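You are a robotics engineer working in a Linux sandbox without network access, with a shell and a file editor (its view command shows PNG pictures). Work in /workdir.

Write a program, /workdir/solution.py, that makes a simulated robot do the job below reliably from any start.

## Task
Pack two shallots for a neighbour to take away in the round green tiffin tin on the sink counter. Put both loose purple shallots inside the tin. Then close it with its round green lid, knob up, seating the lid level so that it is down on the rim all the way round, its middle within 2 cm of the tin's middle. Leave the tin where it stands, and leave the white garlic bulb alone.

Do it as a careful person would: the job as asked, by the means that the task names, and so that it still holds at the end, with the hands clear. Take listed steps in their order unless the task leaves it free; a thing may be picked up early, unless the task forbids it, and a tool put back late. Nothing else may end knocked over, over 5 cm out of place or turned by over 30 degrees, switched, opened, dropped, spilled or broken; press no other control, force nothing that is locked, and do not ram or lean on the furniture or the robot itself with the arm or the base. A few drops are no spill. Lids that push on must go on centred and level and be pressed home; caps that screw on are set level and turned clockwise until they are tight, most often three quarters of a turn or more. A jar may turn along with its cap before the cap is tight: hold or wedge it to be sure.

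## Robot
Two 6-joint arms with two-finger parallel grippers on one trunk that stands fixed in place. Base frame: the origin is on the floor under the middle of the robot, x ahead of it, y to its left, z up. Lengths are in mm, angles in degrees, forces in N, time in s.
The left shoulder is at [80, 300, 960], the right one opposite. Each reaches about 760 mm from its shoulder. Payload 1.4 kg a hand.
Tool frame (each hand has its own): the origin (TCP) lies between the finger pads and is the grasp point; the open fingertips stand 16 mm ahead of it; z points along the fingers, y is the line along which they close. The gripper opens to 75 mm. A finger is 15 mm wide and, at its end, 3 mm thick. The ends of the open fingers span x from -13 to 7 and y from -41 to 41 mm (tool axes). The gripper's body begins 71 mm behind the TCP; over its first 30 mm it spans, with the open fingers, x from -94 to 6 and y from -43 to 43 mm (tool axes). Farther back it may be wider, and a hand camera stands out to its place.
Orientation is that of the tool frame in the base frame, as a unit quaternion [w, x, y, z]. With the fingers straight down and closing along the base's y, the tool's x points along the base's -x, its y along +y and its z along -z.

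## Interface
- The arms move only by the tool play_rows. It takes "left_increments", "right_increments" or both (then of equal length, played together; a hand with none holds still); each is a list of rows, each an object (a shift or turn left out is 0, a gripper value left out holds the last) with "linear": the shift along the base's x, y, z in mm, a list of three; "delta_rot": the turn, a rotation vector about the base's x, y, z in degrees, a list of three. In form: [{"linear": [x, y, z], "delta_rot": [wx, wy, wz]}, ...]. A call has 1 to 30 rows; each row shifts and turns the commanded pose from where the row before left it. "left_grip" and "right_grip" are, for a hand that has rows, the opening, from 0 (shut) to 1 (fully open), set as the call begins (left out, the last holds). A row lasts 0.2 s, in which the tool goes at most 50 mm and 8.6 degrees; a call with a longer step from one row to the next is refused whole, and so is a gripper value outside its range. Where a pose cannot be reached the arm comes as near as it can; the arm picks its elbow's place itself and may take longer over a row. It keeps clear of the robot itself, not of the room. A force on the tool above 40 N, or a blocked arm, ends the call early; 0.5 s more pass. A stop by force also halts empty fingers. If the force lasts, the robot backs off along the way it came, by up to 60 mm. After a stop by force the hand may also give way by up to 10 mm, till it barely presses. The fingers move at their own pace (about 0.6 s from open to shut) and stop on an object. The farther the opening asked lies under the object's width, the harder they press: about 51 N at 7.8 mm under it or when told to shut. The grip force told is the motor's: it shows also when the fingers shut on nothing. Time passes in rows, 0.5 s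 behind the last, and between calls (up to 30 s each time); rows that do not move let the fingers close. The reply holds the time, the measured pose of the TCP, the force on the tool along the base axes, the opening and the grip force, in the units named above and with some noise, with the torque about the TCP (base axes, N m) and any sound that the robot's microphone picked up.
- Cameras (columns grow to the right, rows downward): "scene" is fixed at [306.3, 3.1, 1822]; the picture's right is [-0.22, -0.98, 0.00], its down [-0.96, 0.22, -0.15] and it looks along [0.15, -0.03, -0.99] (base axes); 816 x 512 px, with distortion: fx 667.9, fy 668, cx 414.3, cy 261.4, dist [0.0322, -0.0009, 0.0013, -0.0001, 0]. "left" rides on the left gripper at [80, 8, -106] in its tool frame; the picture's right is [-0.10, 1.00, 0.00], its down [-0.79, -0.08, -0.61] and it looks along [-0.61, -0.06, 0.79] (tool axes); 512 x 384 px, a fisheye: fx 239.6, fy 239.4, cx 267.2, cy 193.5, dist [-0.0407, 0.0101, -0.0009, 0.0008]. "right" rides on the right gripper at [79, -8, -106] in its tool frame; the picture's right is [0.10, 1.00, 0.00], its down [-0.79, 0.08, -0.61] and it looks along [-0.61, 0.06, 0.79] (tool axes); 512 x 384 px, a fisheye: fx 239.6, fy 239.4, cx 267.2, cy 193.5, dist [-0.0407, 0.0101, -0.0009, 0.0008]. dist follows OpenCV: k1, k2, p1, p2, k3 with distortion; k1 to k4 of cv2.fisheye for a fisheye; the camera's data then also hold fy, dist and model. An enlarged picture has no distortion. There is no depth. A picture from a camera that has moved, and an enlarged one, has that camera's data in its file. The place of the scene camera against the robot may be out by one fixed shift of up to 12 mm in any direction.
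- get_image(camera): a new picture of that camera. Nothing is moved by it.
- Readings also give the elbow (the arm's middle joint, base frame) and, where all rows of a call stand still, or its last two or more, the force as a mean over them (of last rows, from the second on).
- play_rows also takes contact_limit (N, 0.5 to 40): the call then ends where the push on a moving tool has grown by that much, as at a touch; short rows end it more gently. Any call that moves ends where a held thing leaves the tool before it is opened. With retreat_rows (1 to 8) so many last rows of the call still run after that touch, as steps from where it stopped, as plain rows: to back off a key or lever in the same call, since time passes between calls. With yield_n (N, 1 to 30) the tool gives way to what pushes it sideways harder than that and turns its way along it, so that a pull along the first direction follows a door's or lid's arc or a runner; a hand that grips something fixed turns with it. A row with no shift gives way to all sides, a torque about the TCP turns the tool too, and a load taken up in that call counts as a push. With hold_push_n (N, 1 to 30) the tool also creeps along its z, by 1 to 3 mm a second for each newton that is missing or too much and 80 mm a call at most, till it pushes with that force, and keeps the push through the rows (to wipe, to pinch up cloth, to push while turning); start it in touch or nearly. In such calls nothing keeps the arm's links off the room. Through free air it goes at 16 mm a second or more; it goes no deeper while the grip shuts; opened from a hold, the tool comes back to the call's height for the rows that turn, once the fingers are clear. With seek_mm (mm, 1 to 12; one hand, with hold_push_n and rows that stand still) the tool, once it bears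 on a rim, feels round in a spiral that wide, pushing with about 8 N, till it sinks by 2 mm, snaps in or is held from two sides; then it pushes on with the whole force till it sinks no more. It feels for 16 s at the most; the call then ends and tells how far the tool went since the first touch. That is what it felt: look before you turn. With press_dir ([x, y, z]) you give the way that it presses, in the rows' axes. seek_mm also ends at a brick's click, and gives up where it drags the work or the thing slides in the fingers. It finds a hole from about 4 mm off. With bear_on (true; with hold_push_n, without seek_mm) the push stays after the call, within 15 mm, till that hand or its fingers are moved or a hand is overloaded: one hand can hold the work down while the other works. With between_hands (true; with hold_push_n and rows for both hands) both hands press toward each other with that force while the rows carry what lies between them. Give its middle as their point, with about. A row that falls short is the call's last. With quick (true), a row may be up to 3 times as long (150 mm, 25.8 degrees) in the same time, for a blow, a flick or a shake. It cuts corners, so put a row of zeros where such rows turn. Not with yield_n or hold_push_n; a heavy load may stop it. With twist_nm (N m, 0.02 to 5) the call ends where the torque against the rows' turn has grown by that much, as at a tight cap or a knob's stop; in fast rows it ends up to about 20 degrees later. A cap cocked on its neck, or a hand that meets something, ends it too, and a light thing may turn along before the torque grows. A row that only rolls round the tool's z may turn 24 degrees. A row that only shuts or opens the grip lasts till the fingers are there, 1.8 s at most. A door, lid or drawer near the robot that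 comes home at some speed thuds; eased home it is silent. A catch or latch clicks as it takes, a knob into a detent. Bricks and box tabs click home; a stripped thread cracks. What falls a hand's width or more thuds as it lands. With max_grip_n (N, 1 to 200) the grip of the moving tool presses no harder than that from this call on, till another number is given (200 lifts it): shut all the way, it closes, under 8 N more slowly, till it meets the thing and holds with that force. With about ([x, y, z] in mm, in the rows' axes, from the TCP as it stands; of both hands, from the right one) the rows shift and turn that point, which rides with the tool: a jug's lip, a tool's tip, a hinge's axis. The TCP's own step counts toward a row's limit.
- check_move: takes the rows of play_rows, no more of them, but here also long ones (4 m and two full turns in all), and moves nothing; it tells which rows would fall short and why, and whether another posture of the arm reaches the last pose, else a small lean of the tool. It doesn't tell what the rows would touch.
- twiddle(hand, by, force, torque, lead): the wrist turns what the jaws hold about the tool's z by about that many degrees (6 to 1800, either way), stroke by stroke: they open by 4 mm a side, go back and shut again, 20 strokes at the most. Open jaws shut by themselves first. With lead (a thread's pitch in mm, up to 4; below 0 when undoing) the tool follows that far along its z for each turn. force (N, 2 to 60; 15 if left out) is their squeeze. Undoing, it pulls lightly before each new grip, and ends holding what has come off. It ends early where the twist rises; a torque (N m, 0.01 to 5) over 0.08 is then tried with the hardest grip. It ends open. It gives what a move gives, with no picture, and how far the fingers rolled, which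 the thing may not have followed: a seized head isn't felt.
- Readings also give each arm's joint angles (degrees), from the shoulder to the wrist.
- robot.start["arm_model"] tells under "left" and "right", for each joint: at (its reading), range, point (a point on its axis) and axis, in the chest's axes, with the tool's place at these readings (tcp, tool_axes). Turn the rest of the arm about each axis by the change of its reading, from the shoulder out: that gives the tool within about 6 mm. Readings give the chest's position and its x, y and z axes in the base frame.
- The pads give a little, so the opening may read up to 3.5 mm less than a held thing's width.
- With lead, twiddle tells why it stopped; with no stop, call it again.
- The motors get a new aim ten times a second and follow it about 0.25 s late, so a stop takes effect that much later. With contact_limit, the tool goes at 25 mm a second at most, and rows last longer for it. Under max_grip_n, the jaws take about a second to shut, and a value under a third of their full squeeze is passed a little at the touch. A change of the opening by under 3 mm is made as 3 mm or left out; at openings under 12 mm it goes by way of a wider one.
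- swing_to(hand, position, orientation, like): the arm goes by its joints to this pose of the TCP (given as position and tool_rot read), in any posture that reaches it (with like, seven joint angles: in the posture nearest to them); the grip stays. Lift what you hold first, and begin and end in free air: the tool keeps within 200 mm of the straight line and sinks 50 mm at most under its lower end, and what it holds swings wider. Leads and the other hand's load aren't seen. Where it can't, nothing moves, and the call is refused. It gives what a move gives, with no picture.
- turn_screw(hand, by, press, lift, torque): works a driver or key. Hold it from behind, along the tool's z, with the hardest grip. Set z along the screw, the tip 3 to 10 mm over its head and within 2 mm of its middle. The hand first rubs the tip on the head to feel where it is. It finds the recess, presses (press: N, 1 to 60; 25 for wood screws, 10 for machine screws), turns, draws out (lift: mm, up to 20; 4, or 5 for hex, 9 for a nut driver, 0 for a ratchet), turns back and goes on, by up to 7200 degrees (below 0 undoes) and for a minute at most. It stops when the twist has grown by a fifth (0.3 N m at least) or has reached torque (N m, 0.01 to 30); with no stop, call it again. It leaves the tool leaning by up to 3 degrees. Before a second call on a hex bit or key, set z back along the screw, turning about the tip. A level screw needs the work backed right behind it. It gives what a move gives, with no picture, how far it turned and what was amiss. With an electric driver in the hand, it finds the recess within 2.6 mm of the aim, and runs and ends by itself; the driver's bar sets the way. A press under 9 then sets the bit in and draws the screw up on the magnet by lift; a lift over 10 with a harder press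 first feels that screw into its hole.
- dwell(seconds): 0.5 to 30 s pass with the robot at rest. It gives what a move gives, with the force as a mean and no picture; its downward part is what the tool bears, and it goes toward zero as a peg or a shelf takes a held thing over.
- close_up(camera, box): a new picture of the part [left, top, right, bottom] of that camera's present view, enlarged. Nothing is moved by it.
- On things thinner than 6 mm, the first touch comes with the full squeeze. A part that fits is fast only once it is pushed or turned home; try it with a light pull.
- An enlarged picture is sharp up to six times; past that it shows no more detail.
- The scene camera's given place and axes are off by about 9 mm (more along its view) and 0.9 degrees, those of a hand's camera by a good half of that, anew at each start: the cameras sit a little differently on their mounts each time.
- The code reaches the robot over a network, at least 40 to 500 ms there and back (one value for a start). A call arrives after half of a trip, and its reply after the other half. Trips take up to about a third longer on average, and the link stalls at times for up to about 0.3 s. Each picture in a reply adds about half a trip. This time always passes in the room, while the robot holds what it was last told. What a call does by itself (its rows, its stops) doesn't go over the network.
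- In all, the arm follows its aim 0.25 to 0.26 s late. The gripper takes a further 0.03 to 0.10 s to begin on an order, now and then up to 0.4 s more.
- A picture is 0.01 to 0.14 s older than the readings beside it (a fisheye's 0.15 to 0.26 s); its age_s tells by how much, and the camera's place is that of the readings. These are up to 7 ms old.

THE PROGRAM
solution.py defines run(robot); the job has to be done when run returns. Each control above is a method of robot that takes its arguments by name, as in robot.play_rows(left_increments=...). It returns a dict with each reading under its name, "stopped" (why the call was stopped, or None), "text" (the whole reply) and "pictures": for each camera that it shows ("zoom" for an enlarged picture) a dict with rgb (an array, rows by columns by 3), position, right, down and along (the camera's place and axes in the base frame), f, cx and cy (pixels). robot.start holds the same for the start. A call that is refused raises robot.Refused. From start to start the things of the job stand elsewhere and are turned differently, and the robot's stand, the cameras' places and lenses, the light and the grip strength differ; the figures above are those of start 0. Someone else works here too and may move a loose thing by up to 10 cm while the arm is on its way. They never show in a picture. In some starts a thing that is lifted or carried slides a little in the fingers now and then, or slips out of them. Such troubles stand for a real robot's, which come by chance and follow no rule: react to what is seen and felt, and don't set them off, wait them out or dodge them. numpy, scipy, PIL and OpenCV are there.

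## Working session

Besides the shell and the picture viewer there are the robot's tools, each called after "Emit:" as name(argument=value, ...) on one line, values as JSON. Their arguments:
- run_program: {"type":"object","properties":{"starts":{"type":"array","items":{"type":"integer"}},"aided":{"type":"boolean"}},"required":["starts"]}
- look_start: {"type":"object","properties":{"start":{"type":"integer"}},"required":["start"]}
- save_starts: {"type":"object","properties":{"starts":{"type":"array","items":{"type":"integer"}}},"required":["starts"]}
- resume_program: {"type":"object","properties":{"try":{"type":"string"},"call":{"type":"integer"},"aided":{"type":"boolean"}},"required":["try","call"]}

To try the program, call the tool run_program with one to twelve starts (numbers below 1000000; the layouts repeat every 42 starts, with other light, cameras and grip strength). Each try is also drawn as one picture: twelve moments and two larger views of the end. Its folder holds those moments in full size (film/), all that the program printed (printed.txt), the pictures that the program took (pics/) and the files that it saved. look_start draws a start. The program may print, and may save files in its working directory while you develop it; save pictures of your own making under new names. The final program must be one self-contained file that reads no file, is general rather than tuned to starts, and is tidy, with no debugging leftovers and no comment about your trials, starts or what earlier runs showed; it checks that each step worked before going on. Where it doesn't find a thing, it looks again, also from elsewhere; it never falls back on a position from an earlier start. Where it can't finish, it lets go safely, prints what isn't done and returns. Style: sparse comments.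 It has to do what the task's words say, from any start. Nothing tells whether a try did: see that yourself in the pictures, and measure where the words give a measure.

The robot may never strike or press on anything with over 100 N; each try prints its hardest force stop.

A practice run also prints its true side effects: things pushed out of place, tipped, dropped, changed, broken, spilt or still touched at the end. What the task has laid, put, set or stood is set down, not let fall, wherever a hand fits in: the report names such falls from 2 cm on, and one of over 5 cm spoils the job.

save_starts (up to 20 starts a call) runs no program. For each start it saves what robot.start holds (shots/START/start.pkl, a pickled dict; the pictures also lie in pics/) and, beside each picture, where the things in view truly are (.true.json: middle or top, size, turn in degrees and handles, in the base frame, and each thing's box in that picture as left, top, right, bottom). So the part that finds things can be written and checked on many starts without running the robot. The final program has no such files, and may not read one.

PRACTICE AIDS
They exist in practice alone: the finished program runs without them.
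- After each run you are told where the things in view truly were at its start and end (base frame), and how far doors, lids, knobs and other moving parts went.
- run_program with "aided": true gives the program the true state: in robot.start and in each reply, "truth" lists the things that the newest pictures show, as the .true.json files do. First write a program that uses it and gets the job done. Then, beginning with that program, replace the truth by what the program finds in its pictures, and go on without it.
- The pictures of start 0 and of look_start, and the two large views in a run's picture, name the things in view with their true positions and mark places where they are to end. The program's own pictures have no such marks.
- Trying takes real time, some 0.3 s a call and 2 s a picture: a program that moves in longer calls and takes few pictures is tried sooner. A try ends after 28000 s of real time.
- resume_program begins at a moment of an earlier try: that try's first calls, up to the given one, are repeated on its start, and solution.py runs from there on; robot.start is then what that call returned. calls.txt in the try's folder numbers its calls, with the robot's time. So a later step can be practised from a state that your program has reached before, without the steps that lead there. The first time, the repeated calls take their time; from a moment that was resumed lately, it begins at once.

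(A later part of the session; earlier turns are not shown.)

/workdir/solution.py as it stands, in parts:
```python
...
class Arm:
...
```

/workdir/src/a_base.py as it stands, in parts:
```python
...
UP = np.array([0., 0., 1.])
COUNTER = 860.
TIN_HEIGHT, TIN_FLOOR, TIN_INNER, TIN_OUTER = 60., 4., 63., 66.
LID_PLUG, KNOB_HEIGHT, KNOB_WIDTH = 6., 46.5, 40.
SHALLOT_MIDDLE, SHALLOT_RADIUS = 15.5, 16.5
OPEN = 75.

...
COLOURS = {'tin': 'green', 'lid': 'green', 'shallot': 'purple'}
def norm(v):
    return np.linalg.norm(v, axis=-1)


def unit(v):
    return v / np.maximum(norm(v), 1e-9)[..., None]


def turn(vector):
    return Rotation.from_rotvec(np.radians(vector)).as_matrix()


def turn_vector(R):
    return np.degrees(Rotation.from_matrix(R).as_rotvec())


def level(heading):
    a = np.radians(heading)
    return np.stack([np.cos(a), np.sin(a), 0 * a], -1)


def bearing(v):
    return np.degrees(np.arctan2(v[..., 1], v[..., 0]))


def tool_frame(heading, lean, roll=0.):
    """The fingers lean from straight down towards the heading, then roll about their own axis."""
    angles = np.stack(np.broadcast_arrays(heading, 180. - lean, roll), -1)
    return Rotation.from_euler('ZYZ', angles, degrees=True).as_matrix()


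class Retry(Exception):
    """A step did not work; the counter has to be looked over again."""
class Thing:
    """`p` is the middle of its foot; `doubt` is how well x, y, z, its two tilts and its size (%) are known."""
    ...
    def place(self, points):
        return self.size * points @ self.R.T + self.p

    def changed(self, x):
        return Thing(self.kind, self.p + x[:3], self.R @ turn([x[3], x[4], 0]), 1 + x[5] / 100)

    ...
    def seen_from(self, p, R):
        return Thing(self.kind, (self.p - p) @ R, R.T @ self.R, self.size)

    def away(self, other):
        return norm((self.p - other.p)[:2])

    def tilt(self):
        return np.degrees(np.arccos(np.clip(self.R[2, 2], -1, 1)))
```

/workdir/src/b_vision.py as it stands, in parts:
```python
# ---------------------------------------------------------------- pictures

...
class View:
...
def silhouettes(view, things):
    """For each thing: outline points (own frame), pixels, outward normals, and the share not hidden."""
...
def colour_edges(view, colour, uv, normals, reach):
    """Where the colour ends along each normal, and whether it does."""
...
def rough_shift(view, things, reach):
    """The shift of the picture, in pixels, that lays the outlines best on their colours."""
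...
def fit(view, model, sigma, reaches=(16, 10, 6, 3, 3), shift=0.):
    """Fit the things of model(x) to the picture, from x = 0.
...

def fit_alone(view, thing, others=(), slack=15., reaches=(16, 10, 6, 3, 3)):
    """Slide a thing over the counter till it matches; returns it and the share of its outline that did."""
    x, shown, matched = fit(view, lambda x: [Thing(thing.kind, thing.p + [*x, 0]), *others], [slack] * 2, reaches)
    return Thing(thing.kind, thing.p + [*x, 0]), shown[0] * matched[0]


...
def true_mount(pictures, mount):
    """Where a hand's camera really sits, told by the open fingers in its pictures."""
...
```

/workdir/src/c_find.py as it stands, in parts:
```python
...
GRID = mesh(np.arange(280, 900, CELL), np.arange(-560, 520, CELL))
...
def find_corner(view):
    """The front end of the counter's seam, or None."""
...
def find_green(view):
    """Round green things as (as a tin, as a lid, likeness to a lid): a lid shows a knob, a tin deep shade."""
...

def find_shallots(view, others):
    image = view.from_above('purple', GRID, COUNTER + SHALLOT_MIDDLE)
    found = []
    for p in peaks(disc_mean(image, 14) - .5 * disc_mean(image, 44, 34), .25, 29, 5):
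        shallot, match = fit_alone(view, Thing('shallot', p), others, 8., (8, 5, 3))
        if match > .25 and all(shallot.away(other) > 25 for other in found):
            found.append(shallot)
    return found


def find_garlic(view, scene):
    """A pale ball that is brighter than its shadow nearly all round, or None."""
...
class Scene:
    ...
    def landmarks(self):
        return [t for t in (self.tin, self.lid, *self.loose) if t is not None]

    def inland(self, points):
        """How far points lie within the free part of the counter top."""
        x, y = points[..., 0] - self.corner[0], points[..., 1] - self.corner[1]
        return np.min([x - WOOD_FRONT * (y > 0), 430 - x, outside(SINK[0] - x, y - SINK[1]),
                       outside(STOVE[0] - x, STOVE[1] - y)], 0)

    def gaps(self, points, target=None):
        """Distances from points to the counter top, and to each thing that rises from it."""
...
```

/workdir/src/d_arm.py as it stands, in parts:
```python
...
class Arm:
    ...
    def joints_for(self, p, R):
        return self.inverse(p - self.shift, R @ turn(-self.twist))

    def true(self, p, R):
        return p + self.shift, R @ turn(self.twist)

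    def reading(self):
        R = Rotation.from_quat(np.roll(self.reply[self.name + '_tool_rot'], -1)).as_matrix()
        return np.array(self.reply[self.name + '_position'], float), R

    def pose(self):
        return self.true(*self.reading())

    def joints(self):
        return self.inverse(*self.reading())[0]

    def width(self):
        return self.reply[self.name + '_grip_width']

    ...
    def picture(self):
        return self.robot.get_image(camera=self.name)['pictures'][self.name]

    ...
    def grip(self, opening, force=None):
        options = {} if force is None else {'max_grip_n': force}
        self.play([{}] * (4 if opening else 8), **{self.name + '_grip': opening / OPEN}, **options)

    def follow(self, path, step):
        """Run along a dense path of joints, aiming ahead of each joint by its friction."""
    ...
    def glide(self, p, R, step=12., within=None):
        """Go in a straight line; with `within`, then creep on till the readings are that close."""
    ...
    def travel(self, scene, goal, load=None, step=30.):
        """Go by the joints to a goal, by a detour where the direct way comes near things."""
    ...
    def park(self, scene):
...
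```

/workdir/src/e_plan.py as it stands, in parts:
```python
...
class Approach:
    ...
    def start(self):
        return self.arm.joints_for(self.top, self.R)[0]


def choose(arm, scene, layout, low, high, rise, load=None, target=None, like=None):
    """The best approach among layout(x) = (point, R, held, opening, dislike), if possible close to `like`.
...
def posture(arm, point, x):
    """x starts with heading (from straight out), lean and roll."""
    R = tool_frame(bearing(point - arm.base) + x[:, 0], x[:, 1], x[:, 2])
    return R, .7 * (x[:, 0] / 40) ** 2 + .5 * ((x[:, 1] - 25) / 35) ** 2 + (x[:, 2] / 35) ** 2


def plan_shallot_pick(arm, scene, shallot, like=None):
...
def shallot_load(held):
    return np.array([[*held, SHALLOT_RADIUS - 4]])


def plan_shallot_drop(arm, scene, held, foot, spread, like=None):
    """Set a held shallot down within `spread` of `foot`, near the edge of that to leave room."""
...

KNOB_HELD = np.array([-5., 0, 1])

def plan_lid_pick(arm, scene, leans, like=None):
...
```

```bash
cd /workdir/src; python3 - <<'E'
s=open('e_plan.py').read()
a=s.index("KNOB_HELD =")
s=s[:a]+'''def plan_lid_pick(arm, scene, lid, leans, like=None):
    def layout(x):
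        point = lid.place(KNOB_HEIGHT * UP)
        R, dislike = posture(arm, point, x)
        askew = turn(np.degrees(np.cross(UP, lid.R[:, 2])))
        return point, askew @ R, np.array([-5., 0, 1]), np.full(len(x), OPEN), dislike

    return choose(arm, scene, layout, [-55, leans[0], 0], [55, leans[1], 0], 70., target=lid, like=like)


def plan_lid_drop(arm, scene, lid, foot, like=None):
    """Set down, level, a lid that is given in the tool frame."""
    up = lid.R[:, 2]
    ahead = unit(np.cross([0, 1, 0], up))
    flat = np.stack([ahead, np.cross(up, ahead), up])

    def layout(x):
        R = turn(np.outer(bearing(foot - arm.base) + x[:, 0], UP)) @ flat
        return foot, R, lid.p, np.full(len(x), OPEN), .7 * (x[:, 0] / 40) ** 2

    return choose(arm, scene, layout, [-55], [55], 50., like=like)


def lid_load(lid):
    rim = np.vstack([62 * level(np.arange(0, 360, 22.5)), [0, 0, 0]]) + LID_PLUG * UP
    return np.column_stack([lid.place(rim), np.full(len(rim), 6.)])


def free_spot(scene, arms, radius):
    """A place on the counter with room all round, as near as may be to both arms."""
    points = np.dstack([GRID, np.full(GRID.shape[:2], COUNTER + 8)])[::4, ::4].reshape(-1, 3)
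    room = np.min([scene.inland(points) + 15, *scene.gaps(points)[1], norm((points - scene.tin.p)[:, :2]) - TIN_OUTER], 0)
    far = np.max([norm(points - arm.base) for arm in arms], 0)
    return points[np.argmax(np.minimum(room - radius, 30) + .2 * np.minimum(room - radius, 60) - .15 * far)] - 8 * UP


'''
open('e_plan.py','w').write(s)
E
cat > f_job.py <<'E'
# ---------------------------------------------------------------- the job

SHALLOT_SQUEEZE, KNOB_SQUEEZE = 18., 45.
LID_LEANS = (42., 62.)


class Job:
    def __init__(self, robot):
        self.robot, self.scene = robot, Scene()
        self.arms = [Arm(robot, 'left'), Arm(robot, 'right')]
        self.doubted = set()

    # -- looking

    def get_ready(self):
        for arm in self.arms:
            p, R = arm.pose()
            arm.glide(p + 70 * UP, R, 20)
            pictures = [self.robot.start['pictures'][arm.name], arm.picture()]
            arm.follow(np.linspace(arm.joints(), arm.home, 40), 30)
            arm.mount = true_mount(pictures + [arm.picture()], arm.given_mount)

    def lookout(self, arm, point, short=90.):
        heading = bearing(point - arm.base)
        radius = np.clip(norm((point - arm.base)[:2]) - short, 280, 470)
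        arm.travel(self.scene, arm.joints_for(arm.base + radius * level(heading) + 70 * UP, tool_frame(heading, 32))[0])

    def gather(self, view, last_tin):
        """Add what the view shows and the scene lacks."""
        scene = self.scene
        greens = [item for item in find_green(view) if scene.inland(item[0].p) > -60]
        for k, (tin, lid, likeness) in enumerate(greens):
            is_lid = k == 1 if len(greens) == 2 else likeness > 0
            if is_lid and scene.lid is None:
                scene.lid = lid
            elif not is_lid and scene.tin is None:
                scene.tin = tin
        if scene.tin is None and scene.lid is not None and last_tin is not None:
            lid, _ = fit_alone(view, Thing('lid', scene.lid.p + (TIN_HEIGHT - LID_PLUG) * UP))
            if lid.away(last_tin) < 65:
                scene.tin, scene.lid = last_tin, lid
                lid.doubt = LOOSE_LID
        for shallot in find_shallots(view):
            if scene.inland(shallot.p) > -10 and all(shallot.away(other) > 25 for other in scene.loose + scene.packed):
                inside = scene.tin is not None and shallot.away(scene.tin) < TIN_INNER
                (scene.packed if inside else scene.loose).append(shallot)
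        scene.garlic = scene.garlic or find_garlic(view, scene)

    def survey(self):
        """Look the counter over from above; what is missing then is sought with the hands' cameras."""
        for arm in self.arms:
            arm.park(self.scene)
        view = View(self.robot.get_image(camera='scene')['pictures']['scene'])
        old, scene = self.scene, Scene()
        scene.corner = find_corner(view) if old.corner is None else old.corner
        self.scene = scene
        self.gather(view, old.tin)

    def look(self, arm, needed=None, held=None):
        """Correct the hand's error and the things' places by a picture from the hand."""
        view, (p, R) = arm.view(), arm.reading()
        things = self.scene.landmarks()
        way = None if arm.looked_from is None else norm(p - arm.looked_from)
        sigma = [16.] * 3 + [4.] * 3 if way is None else [min(1.5 + .03 * way, 7)] * 3 + [min(.4 + .005 * way, 1.5)] * 3
        sigma = np.concatenate([sigma] + [t.doubt for t in things])

        def model(x):
            hand = arm.true(p + x[:3], R)[0], R @ turn(arm.twist + x[3:6])
            return [t.changed(c).seen_from(*hand) for t, c in zip(things, x[6:].reshape(-1, 6))]

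        if held is None:
            shift = rough_shift(view, model(0 * sigma), 64 if way is None else 32)
            x, shown, matched = fit(view, model, sigma, (20, 14, 10, 6, 4, 3, 3), shift)
        else:
            others = model(0 * sigma)
            x, shown, matched = fit(view, lambda x: [held.changed(x)] + others, LOOSE_LID, (24, 16, 10, 6, 4, 3, 3))
            if matched[0] < .3:
                raise Retry('the lid is not seen in the hand')
            held.change(x)
            x, shown, matched = fit(view, lambda x: model(x) + [held], sigma, (16, 10, 6, 4, 3, 3))
        for thing, share, match in zip(things, shown, matched):
            if share > .3 and match < .3 and (thing is needed or thing.kind not in self.doubted):
                self.doubted.add(thing.kind)
                arm.looked_from = None
                raise Retry(f'the {thing.kind} is not where it was')
        if np.abs(x / sigma).max() > 5:
            arm.looked_from = None
            raise Retry('something has moved')
        arm.shift, arm.twist, arm.looked_from = arm.shift + x[:3], arm.twist + x[3:6], p
        for thing, change in zip(things, x[6:].reshape(-1, 6)):
            thing.change(change)

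    def get_bearings(self):
        for arm in self.arms:
            if arm.looked_from is None:
                self.lookout(arm, self.scene.tin.p, 200)
                self.look(arm, self.scene.tin)
                arm.park(self.scene)

    # -- handling

    def take(self, plan, thing, replan, squeeze, widths):
        """Come down on a thing, looking twice on the way, grip it and lift it."""
        arm = plan.arm
        arm.travel(self.scene, plan.start())
        self.look(arm, thing)
        plan = replan(plan)
        arm.grip(plan.opening)
        if norm(arm.pose()[0] - plan.top) > 12:
            arm.glide(plan.top, plan.R)
        arm.glide(plan.near, plan.R, within=3)
        self.look(arm, thing)
        plan = replan(plan)
        if plan.gap < -6:
            arm.glide(plan.top, plan.R)
            raise Retry(f'no room to take the {thing.kind}')
        if abs(plan.opening - arm.width()) > 3:
            arm.grip(plan.opening)
        arm.glide(.7 * plan.near + .3 * plan.end, plan.R, 8, within=3)
        arm.glide(plan.end, plan.R, 8, within=1.5)
        arm.grip(0, squeeze)
        gripped = thing.seen_from(*arm.pose())
        if not widths[0] < arm.width() < widths[1]:
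            arm.grip(plan.opening)
            self.back_out(plan)
            raise Retry(f'missed the {thing.kind}')
        self.back_out(plan)
        self.check_hold(arm, widths)
        return plan, gripped

    def back_out(self, plan):
        plan.arm.glide(plan.near, plan.R)
        plan.arm.glide(plan.top, plan.R, 15)

    def check_hold(self, arm, widths):
        if not widths[0] < arm.width() < widths[1]:
            raise Retry('the hand has lost its hold')

    def pack(self):
        scene, widths = self.scene, (22, 44)
        floor = scene.tin.p + TIN_FLOOR * UP
        drops = {arm: plan_shallot_drop(arm, scene, np.array([0., 0, 8]), floor, 42) for arm in self.arms}
        picks = [min((plan_shallot_pick(arm, scene, shallot) for arm in self.arms),
                     key=lambda plan: plan.cost + drops[plan.arm].cost) for shallot in scene.loose]
        plan, shallot = max(zip(picks, scene.loose), key=lambda item: drops[item[0].arm].cost)
        arm = plan.arm
        plan, _ = self.take(plan, shallot, lambda like: plan_shallot_pick(arm, scene, shallot, like), SHALLOT_SQUEEZE, widths)
        scene.loose.remove(shallot)
        held = plan.held
        drop = plan_shallot_drop(arm, scene, held, floor, 42)
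        arm.travel(scene, drop.start(), shallot_load(held), 20)
        self.check_hold(arm, widths)
        self.look(arm, scene.tin)
        drop = plan_shallot_drop(arm, scene, held, scene.tin.p + TIN_FLOOR * UP, 42, drop)
        arm.glide(drop.top, drop.R, within=3)
        arm.glide(drop.near, drop.R, 10, within=3)
        arm.glide(drop.end, drop.R, 8)
        self.check_hold(arm, widths)
        arm.grip(drop.opening)
        self.back_out(drop)
        arm.grip(OPEN)

    def close(self):
        scene, widths = self.scene, (KNOB_WIDTH - 6, KNOB_WIDTH + 4)
        lid = scene.lid

        def seat():
            return scene.tin.p + (TIN_HEIGHT - LID_PLUG) * UP

        options = []
        for arm in self.arms:
            over_tin = plan_lid_pick(arm, scene, Thing('lid', seat()), LID_LEANS)
            leans = over_tin.x[1], LID_LEANS[1]
            plan = plan_lid_pick(arm, scene, lid, leans)
            options.append((plan.cost + over_tin.cost, plan, leans))
        _, plan, leans = min(options, key=lambda option: option[0])
        arm = plan.arm
        _, held = self.take(plan, lid, lambda like: plan_lid_pick(arm, scene, lid, leans, like), KNOB_SQUEEZE, widths)
        scene.lid = None
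        self.look(arm, held=held)
        drop = plan_lid_drop(arm, scene, held, seat())
        arm.travel(scene, drop.start(), lid_load(held), 18)
        for k, height in enumerate((26, 13, 13, 13, 13)):
            self.check_hold(arm, widths)
            self.look(arm, scene.tin, held)
            drop = plan_lid_drop(arm, scene, held, seat(), drop)
            p, R = arm.pose()
            lid = Thing('lid', p + R @ held.p, R @ held.R)
            if k >= 2 and lid.away(scene.tin) < 1.5 and lid.tilt() < 1.5:
                break
            arm.glide(drop.end + height * UP, drop.R, 8, within=1)
        arm.glide(drop.end - 2 * UP, drop.R, 4)
        self.check_hold(arm, widths)
        self.look(arm, None, held)
        arm.grip(OPEN)
        scene.lid = Thing('lid', seat())
        self.back_out(drop)
        return arm

    def is_closed(self, arm):
        scene = self.scene
        scene.lid.doubt = LOOSE_LID
        self.lookout(arm, scene.tin.p, 120)
        self.look(arm, scene.lid)
        lid, tin = scene.lid, scene.tin
        gap = lid.p[2] + LID_PLUG - tin.p[2] - TIN_HEIGHT + TIN_INNER * np.sin(np.radians(lid.tilt()))
        print(f'lid: {lid.away(tin):.1f} mm off the middle, tilted {lid.tilt():.1f} degrees, gap {gap:.1f} mm')
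        return gap < 3.5 and lid.away(tin) < 7

    def recover(self):
        for arm in self.arms:
            if norm(arm.joints() - arm.home) > 4:
                arm.grip(OPEN)

    def run(self):
        self.get_ready()
        for _ in range(10):
            try:
                self.survey()
                self.get_bearings()
                if len(self.scene.packed) < 2:
                    self.pack()
                elif self.is_closed(self.close()):
                    break
            except Retry as problem:
                print('again:', problem)
                self.recover()
        for arm in self.arms:
            arm.park(self.scene)


def run(robot):
    Job(robot).run()
E
sed -i 's/^OPEN = 75.$/OPEN = 75.\nLOOSE_LID = [6, 6, 6, 5, 5, .1]/' a_base.py
python3 - <<'E'
s=open('/workdir/src/c_find.py').read()
s=s.replace("def find_shallots(view, others):","def find_shallots(view):").replace("Thing('shallot', p), others, 8.,","Thing('shallot', p), 8.,")
open('/workdir/src/c_find.py','w').write(s)
s=open('/workdir/src/b_vision.py').read()
s=s.replace("def fit_alone(view, thing, others=(), slack","def fit_alone(view, thing, slack").replace("[Thing(thing.kind, thing.p + [*x, 0]), *others]","[Thing(thing.kind, thing.p + [*x, 0])]")
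open('/workdir/src/b_vision.py','w').write(s)
E
cd ../dev; cat > debug.py <<'E'


# ---- dev logging
import pickle, time, traceback
np.set_printoptions(suppress=True, linewidth=220, precision=1)
_LOG = open('dbg.txt', 'w'); _N = [0]; _LAST = {}; _SAVE = []
def _log(*a):
    print(*[round(float(v), 1) if isinstance(v, (float, np.floating)) else v for v in a], file=_LOG, flush=True)
def _wrap(cls, name, after, before=None):
    f = getattr(cls, name) if cls else globals()[name]
    def g(*a, **k):
        if before: before(*a, **k)
        try: r = f(*a, **k)
        except Retry as e:
            _log('   !!', name, e); after(e, *a, **k); raise
        after(r, *a, **k); return r
    if cls: setattr(cls, name, g)
    else: globals()[name] = g
def _fit(r, view, model, sigma, *a, **k): _LAST.setdefault('fits', []).append((view, model(r[0]), r, sigma))
_wrap(None, 'fit', _fit)
def _draw(view, things, name):
    k = 2 if view.rgb.shape[1] < 600 else 1
    o = cv2.resize((255 * (view.data['rgb'] / 255.) ** .7).astype(np.uint8), None, fx=k, fy=k, interpolation=cv2.INTER_CUBIC)
    for t, (_, uv, n, _) in zip(things, silhouettes(view, things)):
        at, ok = colour_edges(view, COLOURS[t.kind], uv, n, 3)
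        for u, a, g in zip(uv, at, ok):
            cv2.circle(o, tuple(((u + .5) * k).astype(int).tolist()), 1, (255, 255, 0) if g and norm(a - u) < 1.5 else (255, 0, 0), -1)
    for f in view.fingers: cv2.polylines(o, [((f + .5) * k).astype(np.int32)], True, (0, 200, 255), 1)
    _N[0] += 1; cv2.imwrite(f'v{_N[0]:02d}_{name}.jpg', o[..., ::-1]); return _N[0]
def _truth(rep):
    return [(t['name'][-7:], t['centre'], t.get('tilt')) for t in rep.get('truth', []) if 'centre' in t and t['name'][:4] in ('shal', 'tiff', 'garl')]
def _look(r, job, arm, needed=None, held=None):
    view, things, (x, shown, matched), sigma = _LAST['fits'][-1]
    n = _draw(view, things, arm.name)
    _log(f'look v{n}', arm.name, 'dx', x[:3], 'dr', x[3:6], 'z', np.abs(x / sigma).max(), '-> shift', arm.shift, 'twist', arm.twist,
         ' '.join(f'{t.kind}:{s:.2f}/{m:.2f}' for t, s, m in zip(things, shown, matched)), 'th', x[6:].reshape(-1, 6)[:, :2].round(1).tolist() if len(x) > 6 else '')
    if held is not None:
        p, R = arm.pose(); l = Thing('lid', p + R @ held.p, R @ held.R)
        _log('   held', held.p, 'moved', _LAST['fits'][0][2][0], 'lid-tin', l.p - job.scene.tin.p, 'tilt', l.tilt())
    if _truth(_LAST['rep']): _log('   truth', _truth(_LAST['rep']))
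_wrap(Job, 'look', _look, lambda *a, **k: _LAST.update(fits=[]))
def _gather(r, job, view, *a):
    s = job.scene; n = _draw(view, s.landmarks(), 'gather')
    _log(f'gather v{n} corner', s.corner[:2], *[(t.kind, t.p.round().astype(int).tolist()) for t in s.landmarks() + [s.garlic] if t], 'packed', [t.p[:2].round().tolist() for t in s.packed])
    if _truth(_LAST['rep']): _log('   truth', _truth(_LAST['rep']))
_wrap(Job, 'gather', _gather)
def _choose(r, arm, *a, **k): _log('  plan', arm.name, 'cost', r.cost, 'gap', r.gap, r.x, 'end', r.end)
_wrap(None, 'choose', _choose)
def _glide(r, arm, p, R, *a, **k):
    q, S = arm.pose(); _log('  glide t', arm.reply['t'], 'to', p, 'err', q - p, turn_vector(S @ R.T), 'F', arm.reply[arm.name + '_wrist_force'], 'w', arm.width(), k.get('within', ''), 'calls', _LAST['calls'])
_wrap(Arm, 'glide', _glide, lambda *a, **k: _LAST.update(calls=0))
def _travel(r, arm, scene, goal, *a, **k): _log('  travel', arm.name, 't', arm.reply['t'], 'at', arm.pose()[0], 'dq', arm.joints() - goal, 'w', arm.width())
_wrap(Arm, 'travel', _travel)
_wrap(Arm, 'grip', lambda r, arm, *a, **k: _log('  grip', a, 'w', arm.width(), arm.reply[arm.name + '_grip_force'], 'at', arm.pose()[0], 'F', arm.reply[arm.name + '_wrist_force']))
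_wrap(None, 'true_mount', lambda r, p, m: _log('mount', r[0] - m[0], turn_vector(r[1] @ m[1].T)))
class _Spy:
    def __init__(s, r): s.r, s.start, s.Refused = r, r.start, r.Refused
    def __getattr__(s, n):
        def f(**k):
            rep = getattr(s.r, n)(**k); _LAST['calls'] = _LAST.get('calls', 0) + 1
            if rep.get('pictures'): _LAST['rep'] = rep
            extra = [l for l in rep['text'].split('\n') if not l.startswith(('t:', 'left_', 'right_', 'chest'))]
            if extra and n != 'get_image': _log('    text', ' | '.join(extra)[:400])
            return rep
        return f
_run = run
def run(robot):
    t0 = time.time()
    try: _run(_Spy(robot))
    except Exception:
        _log(traceback.format_exc()); print(traceback.format_exc()[-500:])
    _log('real', time.time() - t0)
E
cat > build.sh <<'E'
#!/bin/sh
# build.sh [debug]
cd /workdir; cat src/*.py > solution.py; [ "$1" = debug ] && cat dev/debug.py >> solution.py; python3 -c "import ast;ast.parse(open('/workdir/solution.py').read())"; wc -l solution.py
E
chmod +x build.sh; ./build.sh debug
```

```text
1111 solution.py
```

Emit:
run_program(starts=[0], aided=true)

```text
start 0: the program ran to its end; ended at 241 s after 105 calls; force stops 0; side effects: none; picture: runs/008_start0/film.png
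truly, at the start (base frame, mm): shallot middle [634.0, 95.0, 880.0], turned 75.0 degrees; tiffin top [561.0, -110.0, 864.0], turned 62.0 degrees; shallot middle [508.0, -247.0, 881.0], turned 38.0 degrees; tiffin lid middle [482.0, 104.0, 888.0], turned -179.0 degrees; tiffin tin middle [561.0, -110.0, 890.0], turned 62.0 degrees; right stove knob middle [564.0, 303.0, 932.0], turned to -0.0 degrees (shut 0.0, open 160.0)
truly, at the end (base frame, mm): shallot middle [572.0, -118.0, 884.0], turned 77.0 degrees; tiffin top [561.0, -120.0, 864.0], turned 66.0 degrees; shallot middle [538.0, -132.0, 885.0], turned 58.0 degrees; tiffin lid middle [555.0, -225.0, 934.0], turned -178.0 degrees; tiffin tin middle [561.0, -120.0, 890.0], turned 66.0 degrees; right stove knob middle [564.0, 303.0, 932.0], turned to -0.0 degrees (shut 0.0, open 160.0)
truly, parts that move: right stove knob turns from 0 (shut) to 160 (open) degrees: -0 at the start, -0 to -0 on the way, -0 at the end; left stove knob turns from 0 (shut) to 160 (open) degrees: -0 at the start, -0 to -0 on the way, -0 at the end
again: the tin is not where it was
again: the lid is not seen in the hand
))[:20]]
                        ~~~~^^^
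  File "solution.py", line 732, in total
    return weigh(x)[6] + (0 if like is None else 10 * norm((x - like.x) / np.maximum(high - low, 1)))
           ~~~~~^^^
  File "solution.py", line 716, in weigh
    point, R, held, opening, cost = layout(x)
                                    ~~~~~~^^^
  File "solution.py", line 773, in layout
    point = lid.place(KNOB_HEIGHT * UP)
            ^^^^^^^^^
AttributeError: 'NoneType' object has no attribute 'place'
```

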